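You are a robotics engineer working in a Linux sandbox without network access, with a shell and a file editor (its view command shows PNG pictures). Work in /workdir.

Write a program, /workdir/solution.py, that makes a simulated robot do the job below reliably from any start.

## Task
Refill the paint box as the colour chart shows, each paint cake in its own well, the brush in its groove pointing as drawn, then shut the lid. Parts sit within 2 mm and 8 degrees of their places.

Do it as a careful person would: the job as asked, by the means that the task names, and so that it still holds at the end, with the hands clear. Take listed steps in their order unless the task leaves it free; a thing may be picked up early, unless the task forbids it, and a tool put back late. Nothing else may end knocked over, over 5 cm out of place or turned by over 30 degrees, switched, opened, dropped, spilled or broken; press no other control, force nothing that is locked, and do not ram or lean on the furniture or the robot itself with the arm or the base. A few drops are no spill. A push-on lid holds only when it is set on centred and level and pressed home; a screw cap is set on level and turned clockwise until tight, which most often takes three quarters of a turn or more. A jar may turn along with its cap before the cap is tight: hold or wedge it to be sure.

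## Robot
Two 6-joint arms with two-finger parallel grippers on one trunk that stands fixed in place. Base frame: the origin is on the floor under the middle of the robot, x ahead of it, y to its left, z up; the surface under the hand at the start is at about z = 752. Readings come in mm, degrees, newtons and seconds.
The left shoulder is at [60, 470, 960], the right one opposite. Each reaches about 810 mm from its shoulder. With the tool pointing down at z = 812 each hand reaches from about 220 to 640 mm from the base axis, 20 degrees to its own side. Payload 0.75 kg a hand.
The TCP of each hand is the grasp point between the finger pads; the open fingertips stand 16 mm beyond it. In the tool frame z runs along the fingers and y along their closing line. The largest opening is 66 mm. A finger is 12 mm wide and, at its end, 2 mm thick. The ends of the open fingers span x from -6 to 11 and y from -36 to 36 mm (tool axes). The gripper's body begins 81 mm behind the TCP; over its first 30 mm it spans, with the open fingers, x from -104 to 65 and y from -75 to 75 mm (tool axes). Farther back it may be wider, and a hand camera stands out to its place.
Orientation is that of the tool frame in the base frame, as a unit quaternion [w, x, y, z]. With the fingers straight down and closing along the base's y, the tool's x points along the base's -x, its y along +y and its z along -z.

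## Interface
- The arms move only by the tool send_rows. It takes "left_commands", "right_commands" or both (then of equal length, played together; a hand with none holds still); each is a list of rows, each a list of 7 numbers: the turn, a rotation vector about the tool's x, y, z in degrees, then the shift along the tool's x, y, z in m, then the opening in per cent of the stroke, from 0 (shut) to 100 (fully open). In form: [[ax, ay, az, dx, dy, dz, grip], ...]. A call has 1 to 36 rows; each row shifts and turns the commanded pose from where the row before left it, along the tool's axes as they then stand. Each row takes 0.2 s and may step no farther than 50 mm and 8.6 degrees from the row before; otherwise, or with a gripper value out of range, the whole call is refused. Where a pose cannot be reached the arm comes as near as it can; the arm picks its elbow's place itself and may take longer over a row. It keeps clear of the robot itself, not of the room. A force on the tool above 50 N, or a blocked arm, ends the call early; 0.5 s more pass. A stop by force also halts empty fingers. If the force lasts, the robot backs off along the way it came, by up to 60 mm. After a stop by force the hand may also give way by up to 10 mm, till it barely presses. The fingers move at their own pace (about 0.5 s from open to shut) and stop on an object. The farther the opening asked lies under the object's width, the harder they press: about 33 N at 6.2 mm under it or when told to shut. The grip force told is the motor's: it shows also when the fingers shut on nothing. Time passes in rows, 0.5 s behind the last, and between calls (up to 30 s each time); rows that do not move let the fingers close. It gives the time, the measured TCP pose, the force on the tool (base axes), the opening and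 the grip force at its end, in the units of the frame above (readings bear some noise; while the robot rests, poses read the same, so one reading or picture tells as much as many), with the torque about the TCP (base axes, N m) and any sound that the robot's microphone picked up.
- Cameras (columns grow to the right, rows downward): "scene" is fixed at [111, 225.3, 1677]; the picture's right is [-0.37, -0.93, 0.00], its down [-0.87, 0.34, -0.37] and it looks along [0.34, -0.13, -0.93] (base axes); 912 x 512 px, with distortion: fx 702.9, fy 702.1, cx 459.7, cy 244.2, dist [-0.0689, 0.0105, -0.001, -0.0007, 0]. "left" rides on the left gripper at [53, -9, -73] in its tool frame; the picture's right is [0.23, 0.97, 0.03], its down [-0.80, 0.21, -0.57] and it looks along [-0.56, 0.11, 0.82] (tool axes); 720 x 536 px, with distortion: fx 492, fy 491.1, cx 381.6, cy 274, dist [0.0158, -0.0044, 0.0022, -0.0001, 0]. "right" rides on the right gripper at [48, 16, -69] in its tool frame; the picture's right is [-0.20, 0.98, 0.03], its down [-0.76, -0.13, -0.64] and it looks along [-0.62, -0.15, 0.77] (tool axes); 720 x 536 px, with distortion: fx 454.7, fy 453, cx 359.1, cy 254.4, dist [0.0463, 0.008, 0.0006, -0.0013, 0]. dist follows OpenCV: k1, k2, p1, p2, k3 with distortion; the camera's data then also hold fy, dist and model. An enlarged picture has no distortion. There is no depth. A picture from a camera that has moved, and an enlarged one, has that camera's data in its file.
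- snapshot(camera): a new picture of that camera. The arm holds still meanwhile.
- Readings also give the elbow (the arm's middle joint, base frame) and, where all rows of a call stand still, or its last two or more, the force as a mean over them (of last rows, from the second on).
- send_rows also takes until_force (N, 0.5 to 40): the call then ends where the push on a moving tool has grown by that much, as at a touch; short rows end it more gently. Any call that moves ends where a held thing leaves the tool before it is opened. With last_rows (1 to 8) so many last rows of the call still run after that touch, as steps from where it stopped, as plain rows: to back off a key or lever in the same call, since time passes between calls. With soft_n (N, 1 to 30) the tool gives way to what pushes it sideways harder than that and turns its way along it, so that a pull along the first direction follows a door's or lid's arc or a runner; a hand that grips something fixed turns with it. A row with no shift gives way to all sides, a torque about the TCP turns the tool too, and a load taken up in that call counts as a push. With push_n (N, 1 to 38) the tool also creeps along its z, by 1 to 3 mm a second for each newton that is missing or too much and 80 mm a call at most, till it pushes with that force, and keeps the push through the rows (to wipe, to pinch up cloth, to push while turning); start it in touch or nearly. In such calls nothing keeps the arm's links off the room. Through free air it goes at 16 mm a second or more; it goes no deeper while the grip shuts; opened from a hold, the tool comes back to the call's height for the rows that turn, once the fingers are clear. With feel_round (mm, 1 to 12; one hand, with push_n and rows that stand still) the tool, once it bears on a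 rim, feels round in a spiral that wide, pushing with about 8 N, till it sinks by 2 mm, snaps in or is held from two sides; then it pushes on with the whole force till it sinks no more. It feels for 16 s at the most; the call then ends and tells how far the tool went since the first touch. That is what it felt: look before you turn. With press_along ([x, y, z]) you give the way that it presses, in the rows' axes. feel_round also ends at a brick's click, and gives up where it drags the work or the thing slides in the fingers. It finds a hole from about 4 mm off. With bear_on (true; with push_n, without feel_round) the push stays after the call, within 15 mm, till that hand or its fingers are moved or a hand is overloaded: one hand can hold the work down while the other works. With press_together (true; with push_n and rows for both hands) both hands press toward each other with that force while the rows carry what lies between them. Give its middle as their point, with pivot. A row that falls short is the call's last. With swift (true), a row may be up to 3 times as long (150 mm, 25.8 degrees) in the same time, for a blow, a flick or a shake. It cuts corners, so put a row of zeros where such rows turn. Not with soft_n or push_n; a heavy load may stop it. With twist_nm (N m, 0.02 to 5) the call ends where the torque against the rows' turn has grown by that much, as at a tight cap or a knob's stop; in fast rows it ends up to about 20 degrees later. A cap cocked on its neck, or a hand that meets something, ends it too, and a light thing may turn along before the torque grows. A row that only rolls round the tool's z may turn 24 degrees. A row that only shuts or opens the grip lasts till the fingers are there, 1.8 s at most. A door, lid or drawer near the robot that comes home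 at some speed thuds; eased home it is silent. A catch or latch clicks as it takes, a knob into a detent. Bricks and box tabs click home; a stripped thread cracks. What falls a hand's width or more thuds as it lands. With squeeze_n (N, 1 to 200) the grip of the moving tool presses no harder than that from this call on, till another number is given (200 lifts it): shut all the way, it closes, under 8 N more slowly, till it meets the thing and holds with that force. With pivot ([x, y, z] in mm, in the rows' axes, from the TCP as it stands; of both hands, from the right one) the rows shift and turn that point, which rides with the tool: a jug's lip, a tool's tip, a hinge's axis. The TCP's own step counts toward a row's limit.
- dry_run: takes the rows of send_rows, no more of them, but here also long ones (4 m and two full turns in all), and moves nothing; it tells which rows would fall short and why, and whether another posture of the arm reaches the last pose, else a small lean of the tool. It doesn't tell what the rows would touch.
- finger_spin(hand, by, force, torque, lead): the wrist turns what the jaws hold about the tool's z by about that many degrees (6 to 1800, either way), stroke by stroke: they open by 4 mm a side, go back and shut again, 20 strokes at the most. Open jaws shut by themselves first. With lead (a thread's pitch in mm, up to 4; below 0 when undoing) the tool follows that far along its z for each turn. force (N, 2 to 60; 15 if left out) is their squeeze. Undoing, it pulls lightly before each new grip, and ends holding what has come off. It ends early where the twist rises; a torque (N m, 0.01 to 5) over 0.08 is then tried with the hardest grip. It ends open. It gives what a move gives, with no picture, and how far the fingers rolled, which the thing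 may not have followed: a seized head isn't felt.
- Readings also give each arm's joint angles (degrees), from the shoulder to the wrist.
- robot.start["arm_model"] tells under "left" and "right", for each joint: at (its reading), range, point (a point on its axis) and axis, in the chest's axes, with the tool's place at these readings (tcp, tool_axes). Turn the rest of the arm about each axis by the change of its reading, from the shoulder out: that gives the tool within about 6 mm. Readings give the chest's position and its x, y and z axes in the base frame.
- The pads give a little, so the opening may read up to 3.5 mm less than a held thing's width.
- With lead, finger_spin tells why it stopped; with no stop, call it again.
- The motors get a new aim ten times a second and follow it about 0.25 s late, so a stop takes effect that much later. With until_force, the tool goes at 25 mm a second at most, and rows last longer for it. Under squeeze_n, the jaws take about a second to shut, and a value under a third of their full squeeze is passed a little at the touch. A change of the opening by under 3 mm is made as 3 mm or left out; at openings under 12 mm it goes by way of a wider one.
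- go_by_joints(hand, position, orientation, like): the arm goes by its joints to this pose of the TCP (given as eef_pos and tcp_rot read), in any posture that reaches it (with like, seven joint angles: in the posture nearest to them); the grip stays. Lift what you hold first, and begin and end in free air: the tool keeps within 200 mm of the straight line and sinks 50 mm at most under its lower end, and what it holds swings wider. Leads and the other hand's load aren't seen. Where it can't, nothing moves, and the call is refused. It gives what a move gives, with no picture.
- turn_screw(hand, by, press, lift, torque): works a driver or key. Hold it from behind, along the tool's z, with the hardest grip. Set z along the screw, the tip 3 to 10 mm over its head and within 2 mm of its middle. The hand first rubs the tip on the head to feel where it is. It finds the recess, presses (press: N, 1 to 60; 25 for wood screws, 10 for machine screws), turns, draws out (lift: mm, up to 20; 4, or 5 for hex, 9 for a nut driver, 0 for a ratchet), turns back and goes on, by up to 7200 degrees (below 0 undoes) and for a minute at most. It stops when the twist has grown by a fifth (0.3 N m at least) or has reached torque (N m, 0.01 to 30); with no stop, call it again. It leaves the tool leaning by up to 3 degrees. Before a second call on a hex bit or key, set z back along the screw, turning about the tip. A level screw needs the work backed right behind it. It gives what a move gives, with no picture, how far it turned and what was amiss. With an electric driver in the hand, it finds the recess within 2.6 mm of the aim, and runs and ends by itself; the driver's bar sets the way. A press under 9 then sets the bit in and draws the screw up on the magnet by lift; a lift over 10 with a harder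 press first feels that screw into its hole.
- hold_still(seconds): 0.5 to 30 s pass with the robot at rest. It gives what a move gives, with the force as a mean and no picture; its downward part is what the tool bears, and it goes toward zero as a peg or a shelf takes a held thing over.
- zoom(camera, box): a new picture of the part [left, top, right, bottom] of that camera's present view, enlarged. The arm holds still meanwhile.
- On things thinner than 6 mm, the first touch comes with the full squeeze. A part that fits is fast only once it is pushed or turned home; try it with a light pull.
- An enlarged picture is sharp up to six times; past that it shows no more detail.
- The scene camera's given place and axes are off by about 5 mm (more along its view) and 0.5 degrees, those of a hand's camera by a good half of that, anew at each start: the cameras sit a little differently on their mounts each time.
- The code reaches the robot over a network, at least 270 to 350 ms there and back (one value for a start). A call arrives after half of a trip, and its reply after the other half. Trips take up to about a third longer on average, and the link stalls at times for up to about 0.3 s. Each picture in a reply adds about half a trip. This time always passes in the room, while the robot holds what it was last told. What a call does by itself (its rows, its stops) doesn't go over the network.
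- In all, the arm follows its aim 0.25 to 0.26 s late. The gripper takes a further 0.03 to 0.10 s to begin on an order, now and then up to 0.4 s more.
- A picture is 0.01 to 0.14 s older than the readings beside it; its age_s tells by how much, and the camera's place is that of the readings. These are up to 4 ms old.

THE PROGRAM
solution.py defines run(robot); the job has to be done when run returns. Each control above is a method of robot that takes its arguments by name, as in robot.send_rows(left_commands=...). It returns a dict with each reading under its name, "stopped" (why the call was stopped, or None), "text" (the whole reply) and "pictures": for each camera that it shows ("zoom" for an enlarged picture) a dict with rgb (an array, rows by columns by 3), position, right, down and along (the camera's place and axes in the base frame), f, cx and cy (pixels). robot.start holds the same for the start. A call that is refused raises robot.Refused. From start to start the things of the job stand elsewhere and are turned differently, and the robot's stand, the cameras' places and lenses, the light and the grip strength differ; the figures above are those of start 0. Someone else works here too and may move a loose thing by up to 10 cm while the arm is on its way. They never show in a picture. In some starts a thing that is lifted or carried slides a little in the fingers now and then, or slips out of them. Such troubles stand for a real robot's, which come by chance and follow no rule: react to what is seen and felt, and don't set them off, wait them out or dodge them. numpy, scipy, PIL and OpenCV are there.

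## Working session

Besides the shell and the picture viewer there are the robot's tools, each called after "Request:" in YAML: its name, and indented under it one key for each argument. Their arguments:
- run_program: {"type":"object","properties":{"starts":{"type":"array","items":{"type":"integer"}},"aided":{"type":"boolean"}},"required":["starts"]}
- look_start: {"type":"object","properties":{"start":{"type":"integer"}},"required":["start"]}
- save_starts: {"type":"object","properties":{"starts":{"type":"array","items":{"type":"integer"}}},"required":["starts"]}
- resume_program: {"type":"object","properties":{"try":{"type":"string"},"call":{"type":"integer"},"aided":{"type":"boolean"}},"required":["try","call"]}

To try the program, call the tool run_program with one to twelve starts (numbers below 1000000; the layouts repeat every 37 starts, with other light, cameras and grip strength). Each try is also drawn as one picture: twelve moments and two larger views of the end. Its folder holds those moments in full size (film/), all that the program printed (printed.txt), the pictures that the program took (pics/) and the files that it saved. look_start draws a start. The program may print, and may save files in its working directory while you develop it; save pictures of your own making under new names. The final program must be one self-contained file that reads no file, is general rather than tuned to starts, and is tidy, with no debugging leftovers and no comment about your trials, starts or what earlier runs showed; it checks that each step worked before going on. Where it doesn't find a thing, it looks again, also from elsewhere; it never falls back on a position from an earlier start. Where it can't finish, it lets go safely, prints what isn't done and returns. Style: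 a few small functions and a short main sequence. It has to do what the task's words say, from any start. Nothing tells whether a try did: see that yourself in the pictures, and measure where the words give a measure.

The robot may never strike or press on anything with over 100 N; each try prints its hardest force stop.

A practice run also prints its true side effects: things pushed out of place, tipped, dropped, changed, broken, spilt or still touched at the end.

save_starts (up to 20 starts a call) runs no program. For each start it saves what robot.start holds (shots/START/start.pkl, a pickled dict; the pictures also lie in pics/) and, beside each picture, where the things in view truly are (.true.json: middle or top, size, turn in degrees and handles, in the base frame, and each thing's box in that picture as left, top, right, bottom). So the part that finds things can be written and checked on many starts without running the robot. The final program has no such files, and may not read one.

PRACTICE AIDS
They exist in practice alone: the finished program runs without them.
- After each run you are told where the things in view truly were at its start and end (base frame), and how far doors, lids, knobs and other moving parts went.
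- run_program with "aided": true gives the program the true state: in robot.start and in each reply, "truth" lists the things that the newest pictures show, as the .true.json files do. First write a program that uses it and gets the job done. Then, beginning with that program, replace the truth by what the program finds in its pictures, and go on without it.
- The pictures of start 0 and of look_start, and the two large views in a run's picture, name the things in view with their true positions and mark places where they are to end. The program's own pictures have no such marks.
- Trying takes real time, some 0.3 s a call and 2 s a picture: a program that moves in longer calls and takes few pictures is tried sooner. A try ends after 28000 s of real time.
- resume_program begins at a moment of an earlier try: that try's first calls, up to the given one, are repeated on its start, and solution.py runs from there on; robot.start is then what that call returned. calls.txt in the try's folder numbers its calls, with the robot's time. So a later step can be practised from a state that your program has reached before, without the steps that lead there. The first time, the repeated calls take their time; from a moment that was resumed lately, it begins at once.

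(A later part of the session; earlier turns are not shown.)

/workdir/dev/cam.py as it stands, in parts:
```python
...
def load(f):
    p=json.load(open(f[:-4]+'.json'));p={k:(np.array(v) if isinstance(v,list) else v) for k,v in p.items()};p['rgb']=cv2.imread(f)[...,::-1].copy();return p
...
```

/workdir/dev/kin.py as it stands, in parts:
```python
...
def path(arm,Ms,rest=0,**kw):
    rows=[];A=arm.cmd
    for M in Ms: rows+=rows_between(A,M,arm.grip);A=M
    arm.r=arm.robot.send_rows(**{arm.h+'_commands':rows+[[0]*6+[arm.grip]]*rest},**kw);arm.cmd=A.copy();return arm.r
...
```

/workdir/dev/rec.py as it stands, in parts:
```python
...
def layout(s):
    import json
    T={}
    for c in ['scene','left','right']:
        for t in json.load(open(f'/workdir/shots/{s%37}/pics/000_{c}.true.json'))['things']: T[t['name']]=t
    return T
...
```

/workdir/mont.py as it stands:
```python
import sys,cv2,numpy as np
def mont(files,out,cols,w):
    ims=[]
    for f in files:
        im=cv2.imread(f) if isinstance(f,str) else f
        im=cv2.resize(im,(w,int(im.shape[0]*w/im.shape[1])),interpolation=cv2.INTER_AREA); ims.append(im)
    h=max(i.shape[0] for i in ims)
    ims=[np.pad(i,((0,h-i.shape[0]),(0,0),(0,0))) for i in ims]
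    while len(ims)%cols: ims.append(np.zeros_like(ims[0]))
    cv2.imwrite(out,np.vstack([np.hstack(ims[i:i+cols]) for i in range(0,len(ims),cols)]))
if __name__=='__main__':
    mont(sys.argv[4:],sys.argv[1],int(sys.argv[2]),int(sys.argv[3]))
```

```bash
cd /workdir && cat src/see.py
```

```text
from base import *
import warnings
warnings.filterwarnings('ignore', category=RuntimeWarning)

# ---------------------------------------------------------------- the things

# The box, at a well pitch of 20: x runs along the rows, y towards the hinge, z up from the tray.
WELLS = np.array([(20.0 * (column - 2.5), y) for y in (15.9, -15.9) for column in range(6)])
WELL = (13.38, 29.8)
TRAY_HEIGHT = 13.0
SHELL = ((-71.5, -50.8, -13), (71.5, 40, 4))
HINGE = np.array([0, 39.5, 4.0])
LID = [((-71, 0, -6), (71, 90.4, 0.5)), ((-13, 87, 0), (13, 91.5, 4))]
STAINS = np.array([(45, 43, 42), (42, 37, 7), (44, 32, 29), (38, 22, 25), (25, 26, 33), (11, 22, 33),
                   (17, 31, 14), (11, 18, 16), (40, 37, 30), (40, 34, 32), (34, 33, 32), (28, 28, 29)]) / 100
WELL_EDGES = edges_of([side for well in WELLS for side in rectangle(*well, *WELL)], 2.5, 2.5)
CAKE, CAKE_ROUNDING = np.array([12.1, 28.0, 7.5]), 0.8
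# The brush: x points to its tip. Handle, ferrule and hairs as (from x, to x), with the radius at each end.
BRUSH = [((-40.85, 2.3), (-0.7, 2.65)), ((-0.7, 2.65), (28.2, 1.7)), ((28.2, 1.7), (36.0, 1.4))]
BRUSH_RADIUS = 2.65
STEP = 1.5
# The chart: x to the right, y up the sheet, from its middle.
SWATCHES = np.array([(62.2 * (column - 2.5), y) for y in (44.9, -48.0) for column in range(6)])
SWATCH = (37.55, 66.4)
CHART_LEAN, CHART_HEIGHT = rad(60.4), 135.3
CHART_EDGES = np.r_[edges_of([side for swatch in SWATCHES for side in rectangle(*swatch, *SWATCH)], 7, 5),
                    edges_of(rectangle(0, -25, 387, 228)[1::2], 6, 12)]
FINGER_OUTLINE = np.array([[(14.97, 17.66, -20), (7.74, 1.96, 16)], [(7.74, -0.08, 16), (-2.1, -0.08, 16)],
                           [(-2.1, -0.08, 16), (-16.73, 3.96, -25)]])


def contrast(image, sigma):
    """How much lighter or darker than its surroundings each pixel is, from -1 to 1; 0 where hidden."""
    return np.nan_to_num(np.clip(4 * ((image + 5) / (smooth(image, sigma) + 5) - 1), -1, 1))


def pattern(places, size, colours, extent, step, angle=0.0):
    """The contrast picture of coloured rectangles on white, within an extent, turned by an angle."""
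    half = (abs(turn(Z * angle)[:2, :2]) @ extent / step / 2).astype(int)
    xy = np.dstack(np.meshgrid(*[np.arange(-h, h + 1) * step for h in half])) @ turn(Z * angle)[:2, :2]
    image = np.ones((*xy.shape[:2], 3), np.float32)
    for place, colour in zip(places, colours):
        image += np.clip((np.array(size) / 2 - abs(xy - place)) / step + 0.5, 0, 1).prod(2)[..., None] * (colour - 1)
    inside = (abs(xy) <= np.array(extent) / 2).all(2)
    image[~inside] = np.nan
    image = contrast(200 * image, 4)
    image[inside] -= image[inside].mean(0)
    return image / abs(image).sum()


def best_match(image, template, step):
    scores = cv2.matchTemplate(image, template, cv2.TM_CCORR)
    _, score, _, place = cv2.minMaxLoc(scores)
    return score, shift(*(place - (np.array(scores.shape[::-1]) - 1) / 2) * step)


def search_chart(picture):
    """The chart's pose in a picture and how well it fits, with no guess to start from."""
    template = pattern(SWATCHES, SWATCH, np.full((12, 3), 0.3), (380, 176), 5)
    matches = []
    for distance, facing in grid(range(420, 800, 28), rad([-108, -90, -72])):
        plane = shift(distance, 160, 885) @ turn(Z * facing) @ turn(X * CHART_LEAN)
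        score, place = best_match(contrast(picture.flat(plane, (950, 380), 5), 4), template, 5)
        matches.append((score, plane @ place))
    fits = [picture.fit(pose, CHART_EDGES, (12, 8, 4, 2)) for _, pose in sorted(matches, key=lambda m: -m[0])[:2]]
    pose = max(fits, key=lambda f: f[1])[0]
    fits += [picture.fit(pose @ shift(x=side * 62.2), CHART_EDGES, (4, 2)) for side in (-1, 1)]
    return max(fits, key=lambda f: f[1] - f[2])


def search_box(scene, picture, around, size, angles):
    """How well the wells' pattern shows near a pose; then the fitted pose and its shares of matched and missed edges."""
    step = 2.5 * scene.scale
    image = contrast(picture.flat(around, size, step), 4)
    score, place, angle = max(((*best_match(image, pattern(WELLS, WELL, scene.well_colours, (130, 72), 2.5, angle), step), angle)
                               for angle in rad(angles)), key=lambda match: match[0])
    edges, freedom = WELL_EDGES * scene.scale, (2, 2, 10, 50, 50, 50)
    pose = picture.fit(around @ place @ turn(Z * angle), edges, (4, 3, 2), freedom)[0]
    alike = [pose @ shift(x * scene.scale) @ turn(Z * flip) for x, flip in grid((0, -20, 20), (0, np.pi))]
    pose = min(alike, key=lambda box: box_mismatch(scene, picture, box))
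    return box_mismatch(scene, picture, pose), *picture.fit(pose, edges, (2, 1), freedom)


def well_colours(scene, picture, box):
    """The colour in each well as a share of the tray's white; NaN where hidden."""
    inside = np.c_[WELLS, np.full(12, -1.5)][:, None] + grid((-3, 0, 3), range(-9, 10, 3), [0])
    walls = picture.colours(box, grid(range(-60, 61, 20), range(-24, 25, 6), [0]) * scene.scale, 0.7)
    return np.median(picture.colours(box, inside * scene.scale), axis=1) / np.nanpercentile(walls, 70, axis=0)


def box_mismatch(scene, picture, box):
    difference = np.sqrt(well_colours(scene, picture, box)) - np.sqrt(scene.well_colours)
    return np.nan_to_num(np.nanmean(norm(difference - 0.6 * difference.mean(1, keepdims=True), axis=1)), nan=1)


def oddness(scene, picture, plane, size, step):
    """How each spot's colour differs from the table round it; a change of shade counts less than one of hue."""
    flat, eye = picture.flat(plane, size, step), (inv(plane) @ picture.pose)[:3, 3]
    for block in [PLATFORM, scene.chart_block(), scene.shell_block(), scene.lid_blocks()[0]]:
        rays = apply(inv(plane), block.corners) - eye
        covered = eye[:2] + rays[:, :2] * eye[2] / np.clip(-rays[:, 2:], 5, eye[2])
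        hull = cv2.convexHull((covered / step + np.array(flat.shape[1::-1]) / 2).round().astype(np.int32))
        cv2.polylines(cv2.fillConvexPoly(flat, hull, (np.nan,) * 3), [hull], True, (np.nan,) * 3, 3)
    filled = np.nan_to_num(np.where(np.isnan(flat), np.nanmedian(flat[::4, ::4], axis=(0, 1)), flat))
    table = np.float32(cv2.medianBlur(filled.astype(np.uint8), int(25 / step) * 2 + 1))
    ratio = np.log((flat + 20) / (table + 20))
    matt = np.maximum((table / picture.arm.white).mean(2, keepdims=True), 0.45) ** -6
    return np.nan_to_num(ratio - 0.5 * ratio.mean(2, keepdims=True)), np.float32(matt * np.isfinite(flat[..., :1]))


def patch(middle, size, angle, half):
    """A filter that takes the mean over a rectangle, given in a frame turned by an angle."""
    xy = np.dstack(np.meshgrid(*[np.arange(-half, half + 1) * STEP] * 2)) @ turn(Z * angle)[:2, :2]
    mask = np.clip((np.array(size) / 2 - abs(xy - middle)) / STEP + 0.5, 0, 1).prod(2)
    return np.float32(mask / mask.sum())


def cake_scores(odd, angle):
    """How much a cake's outline stands out where it does so least."""
    colour = unit(cv2.filter2D(odd, -1, patch((0, 0), (8, 23), angle, 9)))
    borders = [((2.5 * i, 6 * j), (11 * i, 6 * j), (4, 11)) for i in (-1, 1) for j in (-1, 1)]
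    borders += [((0, 10 * j), (0, 19.5 * j), (8, 4)) for j in (-1, 1)]
    return np.min([(cv2.filter2D(odd, -1, patch(inner, size, angle, 15) - patch(outer, size, angle, 15)) * colour).sum(2)
                   for inner, outer, size in borders], axis=0)


def brush_scores(odd, angle):
    """How much a red handle and a golden ferrule stand out."""
    scores = []
    for x, length, hue in ((-21, 36, (0.8, -0.5, -0.3)), (13, 24, (0.45, 0.35, -0.8))):
        tint = odd @ np.float32(hue)
        sides = sum(patch((x, y), (length, 3), angle, 28) for y in (-7, 7)) / 2
        scores.append(cv2.filter2D(np.minimum(tint, 0.5), -1, patch((x, 0), (length, 3), angle, 28)) - cv2.filter2D(abs(tint), -1, sides))
    return np.minimum(*scores) + 0.3 * sum(scores)


def spot(scene, pictures, plane, size, scorer, angles, count):
    """The places on a plane that look most like a thing, as (score, pose), the best first."""
    step = STEP * scene.scale
    odds, weights = map(np.array, zip(*[oddness(scene, picture, plane, size, step) for picture in pictures]))
    odd = (odds * weights).sum(0) / (weights.sum(0) + 1e-6)
    scores = np.array([scorer(odd, angle) for angle in angles])
    unrest = np.where(weights.sum(0)[..., 0] > 0, np.minimum(norm(odd, axis=2), 0.12), 0.12)
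    best, places = scores.max(0) * (cv2.blur(1 - unrest / 0.12, (29, 29), borderType=cv2.BORDER_CONSTANT) / 0.55), []
    for _ in range(count):
        _, score, _, (x, y) = cv2.minMaxLoc(best)
        offset = ((x, y) - (np.array(best.shape[::-1]) - 1) / 2) * step
        places.append((score, plane @ shift(*offset) @ turn(Z * angles[scores[:, y, x].argmax()])))
        cv2.circle(best, (x, y), 9, 0, -1)
    return places


def cake_edges(size, eye):
    """The edges of a rounded block that show from an eye in its own frame."""
    half, rows = size / 2 - CAKE_ROUNDING, []
    for axis, i, j in itertools.product(range(3), (-1, 1), (-1, 1)):
        outward, way = np.roll([0, i, j], axis), np.eye(3)[axis]
        faces = (eye * outward > half).sum()
        if faces:
            bulge = outward if faces == 2 else np.cross(way, eye - half * outward)
            middle = half * outward + unit(bulge) * np.sign(bulge @ outward) * CAKE_ROUNDING
            rows.append(edges_of([(middle - half * way, middle + half * way)], 1.0 * faces, 0.7))
    return np.vstack(rows)


def fit_cake(picture, pose, size, span=4.0, depth=0.1):
    """A cake that lies level near a pose: its fitted pose and the share of its edges that match."""
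    def edges(pose):
        return cake_edges(size, (inv(pose) @ picture.pose)[:3, 3])

    steps = np.arange(-span, span + 0.1, 0.66)
    pose = picture.slide(pose, edges(pose)[::2], grid([0], [0], rad([-8, -4, 0, 4, 8]), steps, steps, [0]))
    return picture.fit(pose, edges(pose), (1.2, 0.8, 0.6), (0.01, 0.01, 5, 5, 5, depth), signed=False, tolerance=1.0)


def calibrate_mount(arm, pictures):
    """Place the hand camera by the outline of the open fingers against the pictures' mean."""
    sides = []
    for side in (1, -1):
        outline = (FINGER_OUTLINE + Y * pictures[0].width / 2) * [1, side, 1]
        sides += list(outline[:, ::side])
    mean = copy.copy(pictures[0])
    mean.rgb, mean.hidden, mean.cache = np.mean([p.rgb for p in pictures], 0), 0 * mean.hidden, {}
    tool, matched, _ = mean.fit(mean.tool, edges_of(sides, 1.2, 1.2), (8, 6, 4, 2, 1, 0.6), (0.3, 0.3, 0.3, 4, 4, 4))
    if matched > 0.7:
        arm.mount = inv(tool) @ mean.pose
    for picture in pictures:
        picture.hide_fingers()
    return matched


class Scene:
    """What is known about the table and the things on it."""

    def __init__(self, robot):
        self.arms = [Arm(robot, "left"), Arm(robot, "right")]
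        self.chart = self.box = self.table = None
        self.scale, self.lid = 1.0, rad(122)
        self.busy = None
        self.well_colours = STAINS.copy()

    def chart_block(self):
        return Block(self.chart, (-214, -158, -20), (214, 154, 3))

    def shell_block(self):
        return Block(self.box, *np.array(SHELL) * self.scale)

    def lid_frame(self, angle):
        """y runs from the hinge to the lid's free edge, z out of its inner face."""
        return self.box @ shift(*HINGE * self.scale) @ turn(X * (np.pi - angle))

    def lid_blocks(self):
        return [Block(self.lid_frame(self.lid), *np.array(limits) * self.scale) for limits in LID]

    def calibrate(self, sightings):
        """Fit the joint offsets, the poses of chart and box and the box's scale to all sightings of them."""
        corners = {"chart": grid((-150, 150), (-60, 60), [0]), "box": grid((-60, 60), (-40, 40), [0])}
        chart, box = levelled(self.chart), np.eye(4) if self.box is None else levelled(self.box)
        spread = np.r_[rad([1.5, 1.5, 1.5, 3, 3, 3] * 2), [0.3, 60, 60, 60] * 2, rad(0.2), 0.05]

        def misses(x):
            self.arms[0].offset, self.arms[1].offset = x[:6], x[6:12]
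            self.chart = chart @ motion(np.r_[0, 0, x[12:16]]) @ turn(X * (CHART_LEAN + x[20]))
            poses, sizes = {"chart": self.chart, "box": box @ motion(np.r_[0, 0, x[16:20]])}, {"chart": 1, "box": 1 + x[21]}
            self.box, self.scale = None if self.box is None else poses["box"], sizes["box"]
            return np.concatenate([(apply(picture.pose, apply(view, corners[kind]) * sizes[kind])
                                    - apply(poses[kind], corners[kind] * sizes[kind])).ravel() * matched
                                   for kind, picture, view, matched in sightings])

        start = np.r_[self.arms[0].offset, self.arms[1].offset, np.zeros(10)]
        return np.median(abs(misses(robust_fit(misses, start, spread, (5, 3, 2, 1, 0.5, 0.5, 0.4, 0.4)))))
```

```bash
cd /workdir && cat src/plan.py src/job.py solution.py dev/rec.py dev/h.py
```

```text
from see import *

# ---------------------------------------------------------------- planning

DOWN = turn(Y * np.pi)
BODY = np.r_[grid((-20, 0, 20), range(-75, 76, 10), (-74, -90)), grid((40, 52, 65), range(-32, 33, 16), (-68, -80, -94)),
             grid(range(-115, -20, 12), (-25, 0, 25), (-84, -107, -130)),
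             [(36 * np.cos(a), 36 * np.sin(a), z) for a, z in grid(rad(range(0, 360, 45)), range(-240, -100, 30))]]


def hand_points(opening):
    fingers = [a + (b - a) * part for side in (1, -1) for a, b in itertools.pairwise(finger_sections(opening, side))
               for part in (0, 0.12, 0.25, 0.5, 0.75, 1)]
    return np.vstack(fingers + [BODY])


def tall_things(scene):
    """The robot's own platform, the chart with all that stands behind it, and the lid."""
    blocks = [PLATFORM]
    if scene.chart is not None:
        blocks += [scene.chart_block(), Block(levelled(scene.chart), (-900, -10, -200), (900, 500, -25))]
    return blocks if scene.box is None else blocks + scene.lid_blocks()


def strain(arm, pose):
    """How far a pose stretches the arm (mm from shoulder to wrist); infinite if a joint cannot take it."""
    q = np.degrees(arm.solve(pose) - arm.offset)
    possible = (q > [-150, -95, 19, -100, 12, -166]).all() and (q < [150, 66, 168, 100, 120, 166]).all()
    stretch = norm(arm.reach(pose))
    return stretch if possible and stretch < 603 else np.inf


def travel(scene, arm, goal, speed=1.0):
    """Go to a pose over the top of whatever is in the way, with the other arm out of it."""
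    for other in scene.arms:
        if other is not arm and scene.busy is other:
            park(scene, other)
    scene.busy = arm
    start, blocks, points = arm.pose, tall_things(scene), np.r_[hand_points(arm.opening), arm.load]
    if scene.table is not None:
        blocks.append(Block(np.eye(4), (0, -2000, 0), (2000, 2000, scene.table + 20)))
    wanted = min(22, *[clearance(blocks, apply(pose, points)) - 1 for pose in (shift(z=10) @ start, shift(z=10) @ goal)])
    for height in np.arange(min(start[2, 3], goal[2, 3]), 1150, 12):
        over = [raised(arm, pose, max(0, height - pose[2, 3])) for pose in (start, goal)]
        way = (arm.forward(arm.between(*over, part)) for part in np.linspace(0, 1, 25))
        if all(clearance(blocks, apply(pose, points)) >= wanted for pose in way):
            break
    arm.move(*over, goal, speed=speed)


def raised(arm, pose, height):
    """The pose so much higher, drawn towards the shoulder if the arm would be too short for it."""
    pose = shift(z=height) @ pose
    reach = arm.reach(pose)
    excess = max(0, norm(reach) - max(595, norm(reach - Z * height)))
    return shift(*-1.1 * excess * unit(reach[:2])) @ pose


def park(scene, arm):
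    travel(scene, arm, shift(300, 470 * arm.sign, 1020) @ DOWN)
    scene.busy = None


def viewpoint(scene, arm, target, distance, earlier, yaws=range(0, 360, 30), slant=33):
    """A pose that shows the target clear of the fingers and is unlike the earlier ones; None if there is none."""
    sight = unit([16, 0, 16] - arm.mount[:3, 3])
    focus = shift(*-(arm.mount[:3, 3] + sight * distance))
    blocks, points, options = tall_things(scene), np.r_[hand_points(OPEN), arm.load], []
    for yaw, tip, lean in rad(grid(yaws, (-35, -20, -5, 10), (-25, 0, 25))):
        pose = shift(*target) @ turn(Z * yaw) @ turn(X * lean) @ turn(-Y * tip) @ DOWN @ focus
        if strain(arm, pose) < 590 and (pose[:3, :3] @ sight)[2] < -np.cos(rad(slant)):
            novelty = min([norm(pose[:3, :3] - other[:3, :3]) for other in earlier], default=0)
            options.append((min(novelty, 1) - 0.1 * norm(arm.solve(pose) - arm.joints), pose))
    for _, pose in sorted(options, key=lambda option: -option[0]):
        line = np.linspace((pose @ arm.mount)[:3, 3], target, 60)
        if clearance(blocks, apply(pose, points)) > 30 and clearance(blocks, line) > 12:
            return pose
    return None
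from plan import *

# ---------------------------------------------------------------- looking round

# Safe places to look for the chart from: x, y, z, then how far the hand is turned and tipped forward (degrees).
LOOKOUTS = {"left": [(260, 400, 1020, -25, 15), (280, 200, 1040, -25, 12), (260, 90, 1030, 15, 14),
                     (250, 520, 1000, -45, 22), (250, 280, 1080, 5, 5), (260, 0, 1020, -10, 18)],
            "right": [(290, -220, 1000, 35, 22), (290, 30, 1030, 40, 16), (250, -60, 1050, 15, 12),
                      (330, 0, 1040, 65, 22), (250, -350, 1000, 45, 25), (250, 50, 1020, 0, 18)]}


def find_chart(scene, arm):
    """Look for the chart until this arm has seen it well."""
    pictures, fits = [], []
    for x, y, z, yaw, tip in LOOKOUTS[arm.side]:
        travel(scene, arm, shift(x, y, z) @ turn(Z * rad(yaw)) @ turn(-Y * rad(tip)) @ DOWN)
        pictures.append(arm.look())
        fits.append(search_chart(pictures[-1]))
        chart, matched, missed = max(fits, key=lambda fit: fit[1] - 2 * fit[2])
        if len(fits) >= 3 and matched - 2 * missed > 0.45:
            break
    if matched - missed < 0.25:
        raise Trouble("the colour chart was not found")
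    if scene.chart is None:
        scene.chart = chart
    calibrate_mount(arm, pictures)
    return pictures


def chart_sightings(scene, pictures, search):
    sightings = []
    for picture in pictures:
        fits = [picture.fit(scene.chart, CHART_EDGES, (14, 8, 4, 2))] + ([search_chart(picture)] if search else [])
        pose, matched, missed = max(fits, key=lambda fit: fit[1] - fit[2])
        if matched > 0.25 and missed < 0.3 * matched:
            sightings.append(("chart", picture, inv(picture.pose) @ pose, matched))
    return sightings


def scan(scene, arm, spots):
    """Pictures of spots on the table, given along the chart's foot and away from the robot."""
    pictures = []
    for spot in spots:
        target = apply(levelled(scene.chart), (*spot, -CHART_HEIGHT))
        way = scene.chart[:3, 3] + 150 * X - target
        yaws = np.degrees(np.arctan2(way[1], way[0])) + np.array([-30, 0, 30])
        pose = viewpoint(scene, arm, target, 370, [p.tool for p in scene.pictures + pictures if p.arm is arm], yaws)
        if pose is not None:
            travel(scene, arm, pose)
            pictures.append(arm.look())
    return pictures


def survey(scene):
    """Find chart and box, and calibrate both arms on them."""
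    left, right = scene.arms
    scene.busy = right
    scene.pictures = find_chart(scene, left) + find_chart(scene, right)
    scene.calibrate(chart_sightings(scene, scene.pictures, True))
    scene.pictures += scan(scene, right, [(140, -120), (140, -250), (320, -120), (320, -250)])
    scene.pictures += scan(scene, left, [(-260, -130), (-260, -250), (-60, -130), (140, -120), (140, -250), (-60, -240)])
    for arm in scene.arms:
        calibrate_mount(arm, [p for p in scene.pictures if p.arm is arm])
    scene.calibrate(chart_sightings(scene, scene.pictures, True))
    scene.table = scene.chart[2, 3] - CHART_HEIGHT
    anywhere = shift(420, 170, scene.table + TRAY_HEIGHT)
    fits = [search_box(scene, picture, anywhere, (560, 700), range(0, 360, 10)) for picture in scene.pictures]
    scene.fits = fits
    _, scene.box, _, _ = max(fits, key=lambda fit: fit[2] - fit[0])
    earlier = []
    for distance in (280, 240, 200, 180):
        pose = viewpoint(scene, left, scene.box[:3, 3], distance, earlier)
        if pose is not None:
            travel(scene, left, pose)
            earlier.append(pose)
            scene.pictures.append(left.look())
    sightings = chart_sightings(scene, scene.pictures, False)
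    for picture in scene.pictures:
        _, pose, matched, missed = search_box(scene, picture, levelled(scene.box), (230, 170), [0])
        if matched > 0.4 and missed < 0.7 * matched:
            sightings.append(("box", picture, inv(picture.pose) @ pose, matched))
    scene.residual = scene.calibrate(sightings)
    scene.sightings = sightings
    scene.table = scene.box[2, 3] - TRAY_HEIGHT * scene.scale


def run(robot):
    scene = Scene(robot)
    survey(scene)
    return scene
import sys;sys.path[:0]=['/workdir/src','/workdir/dev']
import rec,job,base,pickle,os,time
from job import *
def run(robot):
    S=int(os.getcwd().split('start')[-1]);t=rec.layout(S);t0=time.process_time()
    sc=job.run(rec.Rec(robot));b=t['watercolour paint box']
    print('res %.2f'%sc.residual,[(sum(k==kk and p.arm is a for k,p,_,_ in sc.sightings)) for a in sc.arms for kk in('chart','box')],'box',apply(sc.box,[0,-5.5,-4.3])-b['centre'],sc.scale*142-b['size'][0],sc.chart[2,3]-sc.table,'cpu',time.process_time()-t0)
    cakes=[v for n,v in t.items() if 'cake' in n or 'brush' in n];log=[]
    for arm in sc.arms:
        for c in cakes:
            if norm((c['centre']-arm.shoulder)[:2])>690: continue
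            M=viewpoint(sc,arm,c['centre'],150,[])
            if M is not None: travel(sc,arm,M);arm.look()
import pickle,glob,os,cv2,numpy as np,time
np.set_printoptions(precision=2,suppress=True,linewidth=220,floatmode='fixed')
def strip(r):
    r=dict(r);r['pictures']={k:{a:b for a,b in p.items() if a!='rgb'} for k,p in r.get('pictures',{}).items()};return r
class Rec:
    def __init__(s,robot):
        s._r=robot;s.start=robot.start;s.Refused=robot.Refused;s.f=open('rec.pkl','wb');s.n=0;pickle.dump(('start',{},strip(s.start)),s.f)
    def __getattr__(s,name):
        def call(**kw):
            try: r=getattr(s._r,name)(**kw)
            except s.Refused as e:
                pickle.dump((name,kw,str(e)),s.f);s.f.flush();raise
            s.n+=1;s.last=r;pickle.dump((name,kw,strip(r)),s.f);s.f.flush();return r
        return call
def records(d):
    out=[];f=open(d+'/rec.pkl','rb')
    while True:
        try: out.append(pickle.load(f))
        except EOFError: return out
class End(BaseException): pass
class Replay:
    class Refused(Exception): pass
    def __init__(s,d):
        s.d=d;s.R=records(d);s.i=0;s.n=0
        s.files=sorted([f for f in glob.glob(d+'/pics/*.png') if not os.path.basename(f).startswith('000_')],key=lambda f:int(os.path.basename(f).split('_')[0]));s.k=0
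        s.start=s.lastmove=s.R[0][2]
        for c,p in s.start['pictures'].items(): p['rgb']=cv2.imread(f'{d}/pics/000_{c}.png')[...,::-1].copy()
    def __getattr__(s,name):
        def call(**kw):
            while True:
                s.i+=1
                if s.i>=len(s.R): raise End('end')
                n,k,r=s.R[s.i];pic=n in('snapshot','zoom')
                if pic==(name in('snapshot','zoom')): break
                if pic: s.i-=1;return s.lastmove
            if not pic and not isinstance(r,str): s.lastmove=r
            if isinstance(r,str): raise s.Refused(r)
            s.n+=1;r=dict(r);r['pictures']={c:dict(p) for c,p in r['pictures'].items()}
            for c,p in r['pictures'].items(): s.file=s.files[s.k];p['rgb']=cv2.imread(s.file)[...,::-1].copy();s.k+=1
            s.last=r;return r
        return call
def layout(s):
    import json
    T={}
    for c in ['scene','left','right']:
        for t in json.load(open(f'/workdir/shots/{s%37}/pics/000_{c}.true.json'))['things']: T[t['name']]=t
    return T
def changes(d,tol=2):
    last={}
    for i,(n,k,r) in enumerate(records(d)):
        if isinstance(r,str): continue
        if 'left_eef_pos' in r: mv=r
        for t in r.get('truth',[]):
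            o=last.get(t['name']);last[t['name']]=(i,t)
            if o and (np.abs(np.subtract(o[1]['centre'],t['centre'])).max()>=tol): print(o[0],'->',i,t['name'],o[1]['centre'],t['centre'],t.get('yaw'),t.get('tilt'),'L',np.round(mv['left_eef_pos']),'R',np.round(mv['right_eef_pos']),mv['clock'])
import sys;sys.path[:0]=['/workdir/src','/workdir/dev','/workdir']
import rec,job,see,base,pickle,glob,time,os
from job import *
from mont import mont
def bgr(im): return np.ascontiguousarray(np.clip(np.nan_to_num(im),0,255).astype(np.uint8)[...,::-1])
def draw(im,p,pose,E,c=(0,255,0),k=1,o=(0,0)):
    for u in p.pixels(apply(inv(p.pose)@pose,E[:,:3])):
        if abs(u).max()<5000: cv2.circle(im,tuple((((u-o+.5)*k-.5)*16).astype(int).tolist()),12,c,-1,cv2.LINE_AA,4)
    return im
N=['white','yellow','scarlet','crimson','bright blue','dark blue','light green','dark green','ochre','light brown','dark brown','black']
```

```bash
cd /workdir && cat t15.py t16.py t17.py t18.py mont.py; ls runs | tail -20; ls v | head -80; python -c "
import json
print(json.dumps(json.load(open('shots/0/pics/000_scene.true.json')))[:5000])"
```

```text
import sys;sys.path.insert(0,'dev')
from h import *
for s in (7,34,10,1,29,33,5,15):
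    R=rec.Replay(f'runs/014_start{s}');sc=job.run(R);b=rec.layout(s)['watercolour paint box']
    print(s,'res %.2f'%sc.residual,[(sum(k==kk and p.arm is a for k,p,_,_ in sc.sightings)) for a in sc.arms for kk in('chart','box')],'box',apply(sc.box,[0,-5.5,-4.3])-b['centre'],np.array([sc.scale*142-b['size'][0],sc.chart[2,3]-sc.table,np.degrees(wrap(heading(sc.box)-rad(b['yaw']-180)))]))
    print('    ',' | '.join('%.2f %.2f %.0f'%(f[0],f[2],np.degrees(wrap(heading(f[1])-rad(b['yaw']-180)))) for f in sorted(sc.fits,key=lambda f:f[0]-f[2])[:16:2]))
    sc.near=[]
    try:
        while True:
            r=R.snapshot();(c,p),=r['pictures'].items();sc.near.append(Picture(sc.arms[c=='right'],p))
    except rec.End: pass
    for a in sc.arms: a.robot=None;a.reply=None
    for p in sc.pictures: p.cache={}
    pickle.dump(sc,open(f'v/scene{s}.pkl','wb'))
import sys;sys.path.insert(0,'dev')
from h import *
OUT={}
for s in (7,34,10,1,29,33,5,15):
    sc=pickle.load(open(f'v/scene{s}.pkl','rb'));t=rec.layout(s);C=np.array([t[n+' paint cake']['centre'] for n in N])
    pl=levelled(sc.chart)@shift(30,-180,0);pl[2,3]=sc.table+5;t0=time.time()
    S=spot(sc,sc.pictures,pl,(900,300),cake_scores,rad(range(0,180,12)),16);txt=[];obs=[]
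    for q,M in S:
        M[2,3]=sc.table+CAKE[2]/2*sc.scale;d=norm((C-M[:3,3])[:,:2],axis=1);ms=[]
        for p in sc.pictures+sc.near:
            if np.isnan(p.colours(M,grid((-9,9),(-17,17),[0]))).any(): continue
            F,a,b=fit_cake(p,M,CAKE*sc.scale);ms.append(a)
            if d.min()<14 and a>.5: obs.append((d.argmin(),p.arm.side,p in sc.near,a,np.median(p.colours(F,grid((-2.5,0,2.5),range(-9,10,3),[3.7]),.7),0),np.nanmedian(p.colours(F,edges_of(rectangle(0,0,40,56,-3.7),4,0)[:,:3]),0),unit(p.pose[:3,3]-F[:3,3])))
        txt.append('%.1f/%.2f%s'%(q,np.median(ms),'' if d.min()<14 else 'x'))
    print(s,' '.join(txt[7:]),end=' ; ')
    S=spot(sc,sc.pictures,shift(z=-2)@pl,(900,300),brush_scores,rad(range(0,360,5)),2);b=t['pocket paintbrush']
    print(' '.join('%.2f(%.0f %.0f)'%(q,norm((b['centre']-M[:3,3])[:2]),np.degrees(wrap(heading(M)-rad(b['yaw'])))) for q,M in S),'%.1fs'%(time.time()-t0))
    pal=[(p.arm.side,np.median(p.at(p.pixels(apply(v,np.c_[SWATCHES,np.zeros(12)][:,None]+grid((-10,0,10),range(-12,25,6),[0]))),1.5),1),np.nanmedian(p.at(p.pixels(apply(v,grid(np.arange(-2,3)*62.2,(-60,-40,30,60),[0])))),0)) for k,p,v,m in sc.sightings if k=='chart']
    OUT[s]=(obs,pal)
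pickle.dump(OUT,open('v/col.pkl','wb'))
import sys;sys.path.insert(0,'dev')
from h import *
OUT=pickle.load(open('v/col.pkl','rb'))
f=lambda c:'%d,%d,%d'%tuple(np.nan_to_num(c))
for s in (7,33):
    obs,pal=OUT[s]
    for side in('left','right'):
        print(s,side,'white',' '.join(f(w) for a,_,w in pal if a==side))
        P=np.nanmedian([c for a,c,_ in pal if a==side],0)
        for i in (0,3,4,5,7,9,10,11): print('  ',N[i],f(P[i]),':',' '.join(f(o[4])+'/'+'%d'%o[5].mean()+'n'*o[2] for o in sorted([o for o in obs if o[0]==i and o[1]==side],key=lambda o:o[4].sum())[::2][:5]))
import sys;sys.path.insert(0,'dev')
from h import *
OUT=pickle.load(open('v/col.pkl','rb'))
for s in (7,34,10,1,29,33,5,15):
    sc=pickle.load(open(f'v/scene{s}.pkl','rb'));t=rec.layout(s);C=np.array([t[n+' paint cake']['centre'] for n in N])
    for a in sc.arms: a.white=np.median([w for h,_,w in OUT[s][1] if h==a.side],0)
    pl=levelled(sc.chart)@shift(30,-180,0);pl[2,3]=sc.table+5;t0=time.time()
    S=spot(sc,sc.pictures,pl,(900,300),cake_scores,rad(range(0,180,15)),16)
    print(s,' '.join('%.2f%s'%(q,'' if norm((C-M[:3,3])[:,:2],axis=1).min()<14 else 'x(%d,%d)'%tuple((inv(pl)@M)[:2,3])) for q,M in S[6:]),'%.1f'%(time.time()-t0))
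import sys,cv2,numpy as np
def mont(files,out,cols,w):
    ims=[]
    for f in files:
        im=cv2.imread(f) if isinstance(f,str) else f
        im=cv2.resize(im,(w,int(im.shape[0]*w/im.shape[1])),interpolation=cv2.INTER_AREA); ims.append(im)
    h=max(i.shape[0] for i in ims)
    ims=[np.pad(i,((0,h-i.shape[0]),(0,0),(0,0))) for i in ims]
    while len(ims)%cols: ims.append(np.zeros_like(ims[0]))
    cv2.imwrite(out,np.vstack([np.hstack(ims[i:i+cols]) for i in range(0,len(ims),cols)]))
if __name__=='__main__':
    mont(sys.argv[4:],sys.argv[1],int(sys.argv[2]),int(sys.argv[3]))
010_start22
010_start28
010_start3
010_start7
011_start10
011_start14
011_start5
012_start5
013_start1
013_start10
013_start34
013_start7
014_start1
014_start10
014_start15
014_start29
014_start33
014_start34
014_start5
014_start7
a.jpg
a.png
b.jpg
b.png
c.png
col.pkl
scene1.pkl
scene10.pkl
scene15.pkl
scene29.pkl
scene33.pkl
scene34.pkl
scene5.pkl
scene7.pkl
{"time_s": 0.0, "things": [{"name": "watercolour paint box", "centre": [426.0, 161.0, 760.0], "size": [140.0, 89.0, 17.0], "yaw": 90.0, "tilt": 0, "foot_top_z": [752.0, 769.0], "box": [350, 224, 468, 320]}, {"name": "light green paint cake", "centre": [401.0, -178.0, 755.0], "size": [12.0, 28.0, 7.0], "yaw": 24.0, "tilt": 0, "foot_top_z": [752.0, 759.0], "box": [627, 195, 645, 214]}, {"name": "white paint cake", "centre": [497.0, -190.0, 755.0], "size": [12.0, 28.0, 7.0], "yaw": 103.0, "tilt": 0, "foot_top_z": [752.0, 759.0]}, {"name": "dark green paint cake", "centre": [459.0, 47.0, 755.0], "size": [12.0, 28.0, 7.0], "yaw": 137.0, "tilt": 0, "foot_top_z": [752.0, 759.0], "box": [467, 217, 487, 231]}, {"name": "yellow paint cake", "centre": [505.0, -104.0, 755.0], "size": [12.0, 28.0, 7.0], "yaw": -171.0, "tilt": 0, "foot_top_z": [752.0, 759.0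], "box": [550, 154, 569, 170]}, {"name": "ochre paint cake", "centre": [440.0, -68.0, 755.0], "size": [12.0, 28.0, 7.0], "yaw": -35.0, "tilt": 0, "foot_top_z": [752.0, 759.0], "box": [546, 201, 567, 213]}, {"name": "scarlet paint cake", "centre": [468.0, -31.0, 755.0], "size": [12.0, 28.0, 7.0], "yaw": -170.0, "tilt": 0, "foot_top_z": [752.0, 759.0], "box": [515, 192, 535, 207]}, {"name": "light brown paint cake", "centre": [560.0, -160.0, 755.0], "size": [12.0, 28.0, 7.0], "yaw": -20.0, "tilt": 0, "foot_top_z": [752.0, 759.0], "box": [568, 115, 587, 124]}, {"name": "crimson paint cake", "centre": [469.0, -147.0, 755.0], "size": [12.0, 28.0, 7.0], "yaw": -115.0, "tilt": 0, "foot_top_z": [752.0, 759.0]}, {"name": "dark brown paint cake", "centre": [397.0, 37.0, 755.0], "size": [12.0, 28.0, 7.0], "yaw": 93.0, "tilt": 0, "foot_top_z": [752.0, 759.0], "box": [493, 249, 509, 271]}, {"name": "bright blue paint cake", "centre": [425.0, -25.0, 755.0], "size": [12.0, 28.0, 7.0], "yaw": 43.0, "tilt": 0, "foot_top_z": [752.0, 759.0], "box": [526, 216, 541, 236]}, {"name": "black paint cake", "centre": [394.0, -83.0, 755.0], "size": [12.0, 28.0, 7.0], "yaw": 33.0, "tilt": 0, "foot_top_z": [752.0, 759.0], "box": [571, 221, 588, 241]}, {"name": "dark blue paint cake", "centre": [560.0, -97.0, 755.0], "size": [12.0, 28.0, 7.0], "yaw": 78.0, "tilt": 0, "foot_top_z": [752.0, 759.0], "box": [534, 124, 546, 143]}, {"name": "pocket paintbrush", "centre": [435.0, 306.0, 754.0], "size": [80.0, 5.0, 5.0], "yaw": 12.0, "tilt": 0, "foot_top_z": [751.0, 757.0], "box": [314, 319, 323, 329]}, {"name": "paint box lid", "centre": [499.0, 161.0, 805.0], "handles": [[518.0, 161.0, 843.0]], "moves": "turns", "axis": [0.0, 1.0, 0.0], "pivot": [470.0, 161.0, 769.0], "now": 122.0, "shut_open": [0.0, 122.0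], "box": [346, 170, 445, 259]}, {"name": "colour chart", "centre": [643.0, 163.0, 887.0], "size": [420.0, 173.0, 265.0], "yaw": -88.0, "tilt": 0, "foot_top_z": [754.0, 1020.0], "box": [132, -34, 510, 231]}]}
```

View /workdir/start0/pics/000_scene.png

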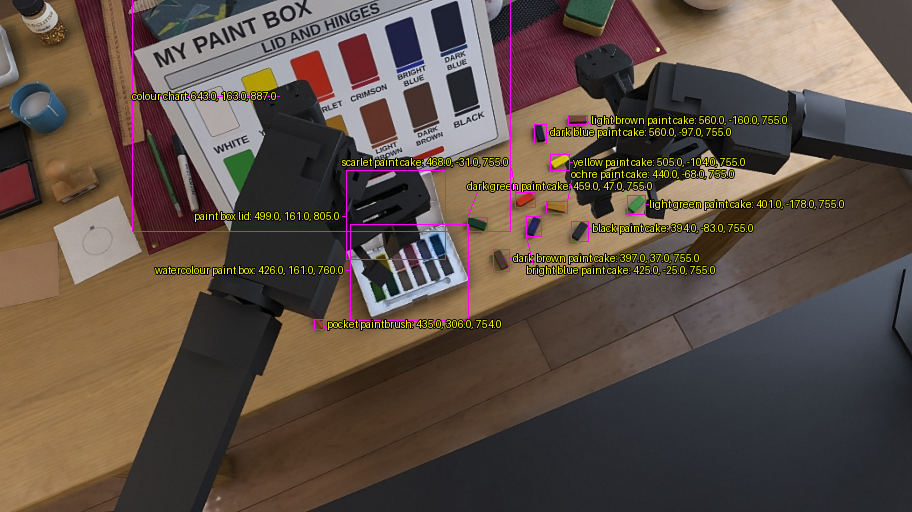

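```bash
cd /workdir && cat > t19.py <<'E'
import sys;sys.path.insert(0,'dev')
from h import *
OUT=pickle.load(open('v/col.pkl','rb'))
def feat(c,w,k=0.5,e=0.06):
    l=np.log(c/w+e);return l-k*l.mean(-1,keepdims=True)
for near in (True,False,None):
  for k,e in ((0.5,0.06),(0.7,0.06),(0.7,0.15),(0.85,0.15),(0.7,0.3)):
    res=[]
    for s,(obs,pal) in OUT.items():
        W={a:np.median([w for h,_,w in pal if h==a],0) for a in('left','right')}
        P=np.nanmedian([c/w for h,c,w in pal],0)
        C=np.zeros((12,12))
        for i in range(12):
            o=[o[4]/W[o[1]] for o in obs if o[0]==i and (near is None or o[2]==near)]
            if not o: continue
            o=sorted(o,key=sum)[:2]
            C[i]=norm(feat(np.mean(o,0),1,k,e)-feat(P*1.1,1,k,e),axis=1)
        C=C**2
        m=[(C[i,j]+C[j,i]-C[i,i]-C[j,j],i,j) for i in range(12) for j in range(i) if C[i].any() and C[j].any()]
        single=[(i,int(C[i].argmin())) for i in range(12) if C[i].any() and C[i].argmin()!=i]
        res.append('%.3f(%d,%d)%s'%(*min(m),single or ''))
    print(near,k,e,' '.join(res))
E
python t19.py; python - <<'E'
import sys;sys.path.insert(0,'/workdir/dev')
import rec,collections
print(collections.Counter((v.get('tilt'),) for s in range(37) for n,v in rec.layout(s).items() if 'cake' in n or 'brush' in n))
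E
```

```text
True 0.5 0.06 -0.048(10,7)[(3, 0), (6, 0), (7, 0)] 0.113(10,9)[(1, 8), (9, 0), (10, 0), (11, 10)] 0.084(11,5) -0.034(10,3)[(3, 0), (7, 0)] 0.095(11,7) 0.075(11,5)[(11, 10)] 0.120(11,5) 0.016(9,8)[(8, 0)]
True 0.7 0.06 -0.001(9,3)[(3, 0), (6, 0), (7, 0), (8, 9)] 0.115(11,5)[(1, 8), (9, 10), (10, 0), (11, 0)] 0.084(11,5) -0.007(10,3)[(3, 0), (7, 0)] 0.101(11,7)[(5, 4)] 0.077(5,4)[(5, 4)] 0.113(11,5) -0.116(9,8)[(8, 0)]
True 0.7 0.15 0.004(9,3)[(3, 0), (6, 0), (7, 0), (8, 9)] 0.067(11,5)[(9, 10), (10, 0)] 0.049(11,5) 0.017(10,3)[(3, 0), (7, 0)] 0.059(11,5) 0.044(11,5)[(5, 4)] 0.067(11,5) -0.016(9,8)[(8, 0)]
True 0.85 0.15 0.017(9,3)[(3, 10), (6, 0), (7, 0), (8, 9), (10, 0)] 0.065(11,5)[(9, 10), (10, 0)] 0.049(11,5) 0.021(10,3)[(3, 10), (7, 0)] 0.059(11,5)[(5, 4)] 0.046(11,5)[(5, 4)] 0.065(11,5) -0.066(9,8)[(8, 0)]
True 0.7 0.3 0.006(9,3)[(3, 9), (6, 0), (7, 0), (8, 9)] 0.034(11,5)[(10, 0)] 0.025(11,5) 0.016(11,7)[(3, 0), (7, 0)] 0.030(11,5) 0.020(11,5)[(11, 5)] 0.035(11,5) 0.019(11,5)[(8, 0)]
False 0.5 0.06 0.065(11,7)[(7, 0), (10, 0)] 0.095(11,5) 0.092(11,5) 0.098(11,5) 0.093(11,5)[(1, 8)] 0.085(11,5) 0.106(11,5)[(2, 3)] 0.105(11,5)[(2, 3), (8, 9)]
False 0.7 0.06 0.041(11,7)[(7, 0), (10, 0)] 0.094(11,5) 0.092(11,5)[(5, 4)] 0.095(11,5) 0.093(11,5)[(1, 8)] 0.086(11,5)[(5, 4)] 0.105(11,5)[(2, 3)] 0.103(11,5)[(2, 3), (8, 9)]
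False 0.7 0.15 0.030(11,7)[(7, 0), (10, 0)] 0.055(11,5) 0.054(11,5) 0.055(11,5) 0.055(11,5)[(1, 8)] 0.049(11,5) 0.063(11,5)[(2, 3)] 0.058(11,5)[(2, 3)]
False 0.85 0.15 0.023(11,7)[(7, 0), (10, 0)] 0.055(11,5) 0.054(11,5)[(5, 4)] 0.054(11,5) 0.055(11,5)[(1, 8)] 0.049(11,5)[(5, 4)] 0.063(11,5)[(2, 3)] 0.058(11,5)[(2, 3), (8, 9)]
False 0.7 0.3 0.019(11,7)[(7, 0), (10, 0)] 0.029(11,5) 0.028(11,5) 0.028(11,5) 0.028(11,5) 0.024(11,5) 0.033(11,5) 0.029(11,5)
None 0.5 0.06 0.062(11,5)[(7, 0), (10, 0)] 0.092(11,5) 0.087(11,5) 0.094(11,5) 0.101(11,5)[(1, 8)] 0.087(11,5) 0.111(11,5)[(2, 3)] 0.078(11,5)[(8, 9)]
None 0.7 0.06 0.043(11,7)[(7, 0), (10, 0)] 0.091(11,5) 0.087(11,5) 0.092(11,5) 0.100(11,5)[(1, 8)] 0.087(11,5)[(5, 4)] 0.107(11,5)[(2, 3)] 0.076(11,5)[(8, 9)]
None 0.7 0.15 0.032(11,7)[(7, 0), (10, 0)] 0.054(11,5) 0.051(11,5) 0.053(11,5) 0.058(11,5) 0.049(11,5) 0.064(11,5)[(2, 3)] 0.043(11,5)
None 0.85 0.15 0.024(11,7)[(7, 0), (10, 0)] 0.054(11,5) 0.051(11,5) 0.053(11,5) 0.058(11,5) 0.049(11,5)[(5, 4)] 0.063(11,5)[(2, 3)] 0.043(11,5)[(8, 9)]
None 0.7 0.3 0.019(11,5)[(7, 0), (10, 0)] 0.028(11,5) 0.026(11,5) 0.027(11,5) 0.030(11,5) 0.024(11,5) 0.033(11,5) 0.022(11,5)
Counter({(0,): 480})
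```

```bash
cd /workdir && cat > t20.py <<'E'
import sys;sys.path.insert(0,'dev')
from h import *
OUT=pickle.load(open('v/col.pkl','rb'));ims=[]
for s,(obs,pal) in OUT.items():
    W={a:np.median([w for h,_,w in pal if h==a],0) for a in('left','right')}
    P=np.nanmedian([c/w for h,c,w in pal],0)
    im=np.full((300,300,3),(90,40,0),np.uint8);cv2.circle(im,(150,150),90,(0,255,0));cv2.putText(im,str(s),(5,20),0,.6,(255,255,255))
    for o in obs:
        if o[0]==0: continue
        g=(o[4]/W[o[1]]-P[o[0]]).min()
        cv2.circle(im,(int(150-180*o[6][1]),int(150-180*o[6][0])),4,(int(np.clip(g*600,0,255)),)*3,-1)
    ims.append(im)
mont(ims,'v/a.png',4,300)
E
python t20.py
```

```text
Traceback (most recent call last):
  File "/workdir/t20.py", line 11, in <module>
    cv2.circle(im,(int(150-180*o[6][1]),int(150-180*o[6][0])),4,(int(np.clip(g*600,0,255)),)*3,-1)
                                                                 ~~~^^^^^^^^^^^^^^^^^^^^^^
ValueError: cannot convert float NaN to integer
```

View /workdir/v/a.png

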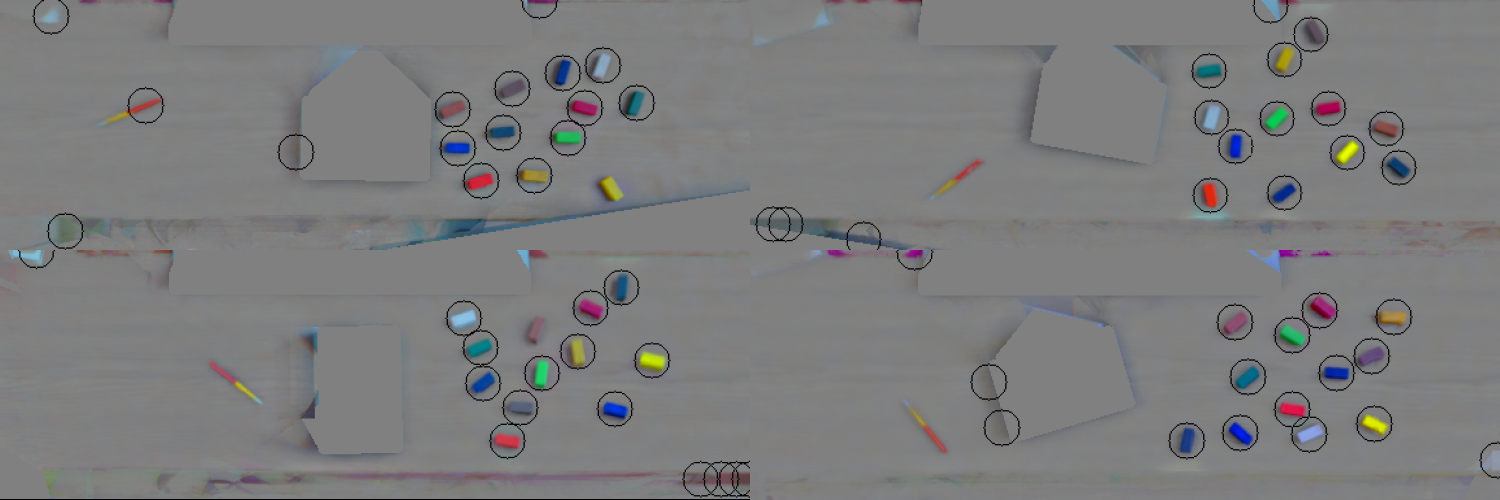

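```bash
cd /workdir && sed -i 's/g=(o\[4\]\/W\[o\[1\]\]-P\[o\[0\]\]).min()/g=np.nan_to_num((o[4]\/W[o[1]]-P[o[0]]).min())/' t20.py && python t20.py && python - <<'E'
import pickle,numpy as np
O=pickle.load(open('/workdir/v/col.pkl','rb'))
for s,(obs,pal) in O.items(): print(s,[np.isfinite([c[:,0] for h,c,w in pal if h==a]).sum(0).tolist() for a in('left','right')])
E
```

```text
7 [[4, 5, 3, 1, 0, 1, 7, 7, 8, 7, 6, 4], [2, 3, 3, 2, 2, 4, 1, 3, 4, 4, 6, 4]]
34 [[0, 3, 5, 6, 6, 5, 3, 6, 8, 7, 6, 5], [1, 2, 2, 2, 2, 3, 1, 2, 2, 3, 4, 4]]
10 [[4, 4, 3, 3, 1, 1, 6, 6, 5, 3, 2, 2], [3, 3, 2, 2, 3, 3, 4, 4, 3, 4, 5, 5]]
1 [[3, 3, 2, 4, 3, 4, 4, 5, 6, 6, 6, 4], [2, 3, 3, 3, 3, 5, 3, 4, 3, 3, 4, 6]]
29 [[3, 3, 2, 2, 3, 3, 6, 8, 8, 5, 5, 4], [1, 2, 2, 2, 2, 2, 1, 2, 3, 3, 4, 3]]
33 [[3, 4, 2, 1, 1, 0, 5, 4, 4, 3, 2, 1], [2, 3, 2, 2, 2, 2, 1, 2, 2, 2, 2, 2]]
5 [[6, 6, 6, 6, 4, 3, 6, 7, 8, 8, 6, 6], [3, 3, 3, 2, 3, 3, 3, 5, 5, 4, 5, 5]]
15 [[3, 4, 4, 2, 1, 1, 6, 8, 7, 6, 4, 1], [1, 1, 1, 3, 2, 2, 1, 1, 1, 2, 3, 4]]
```

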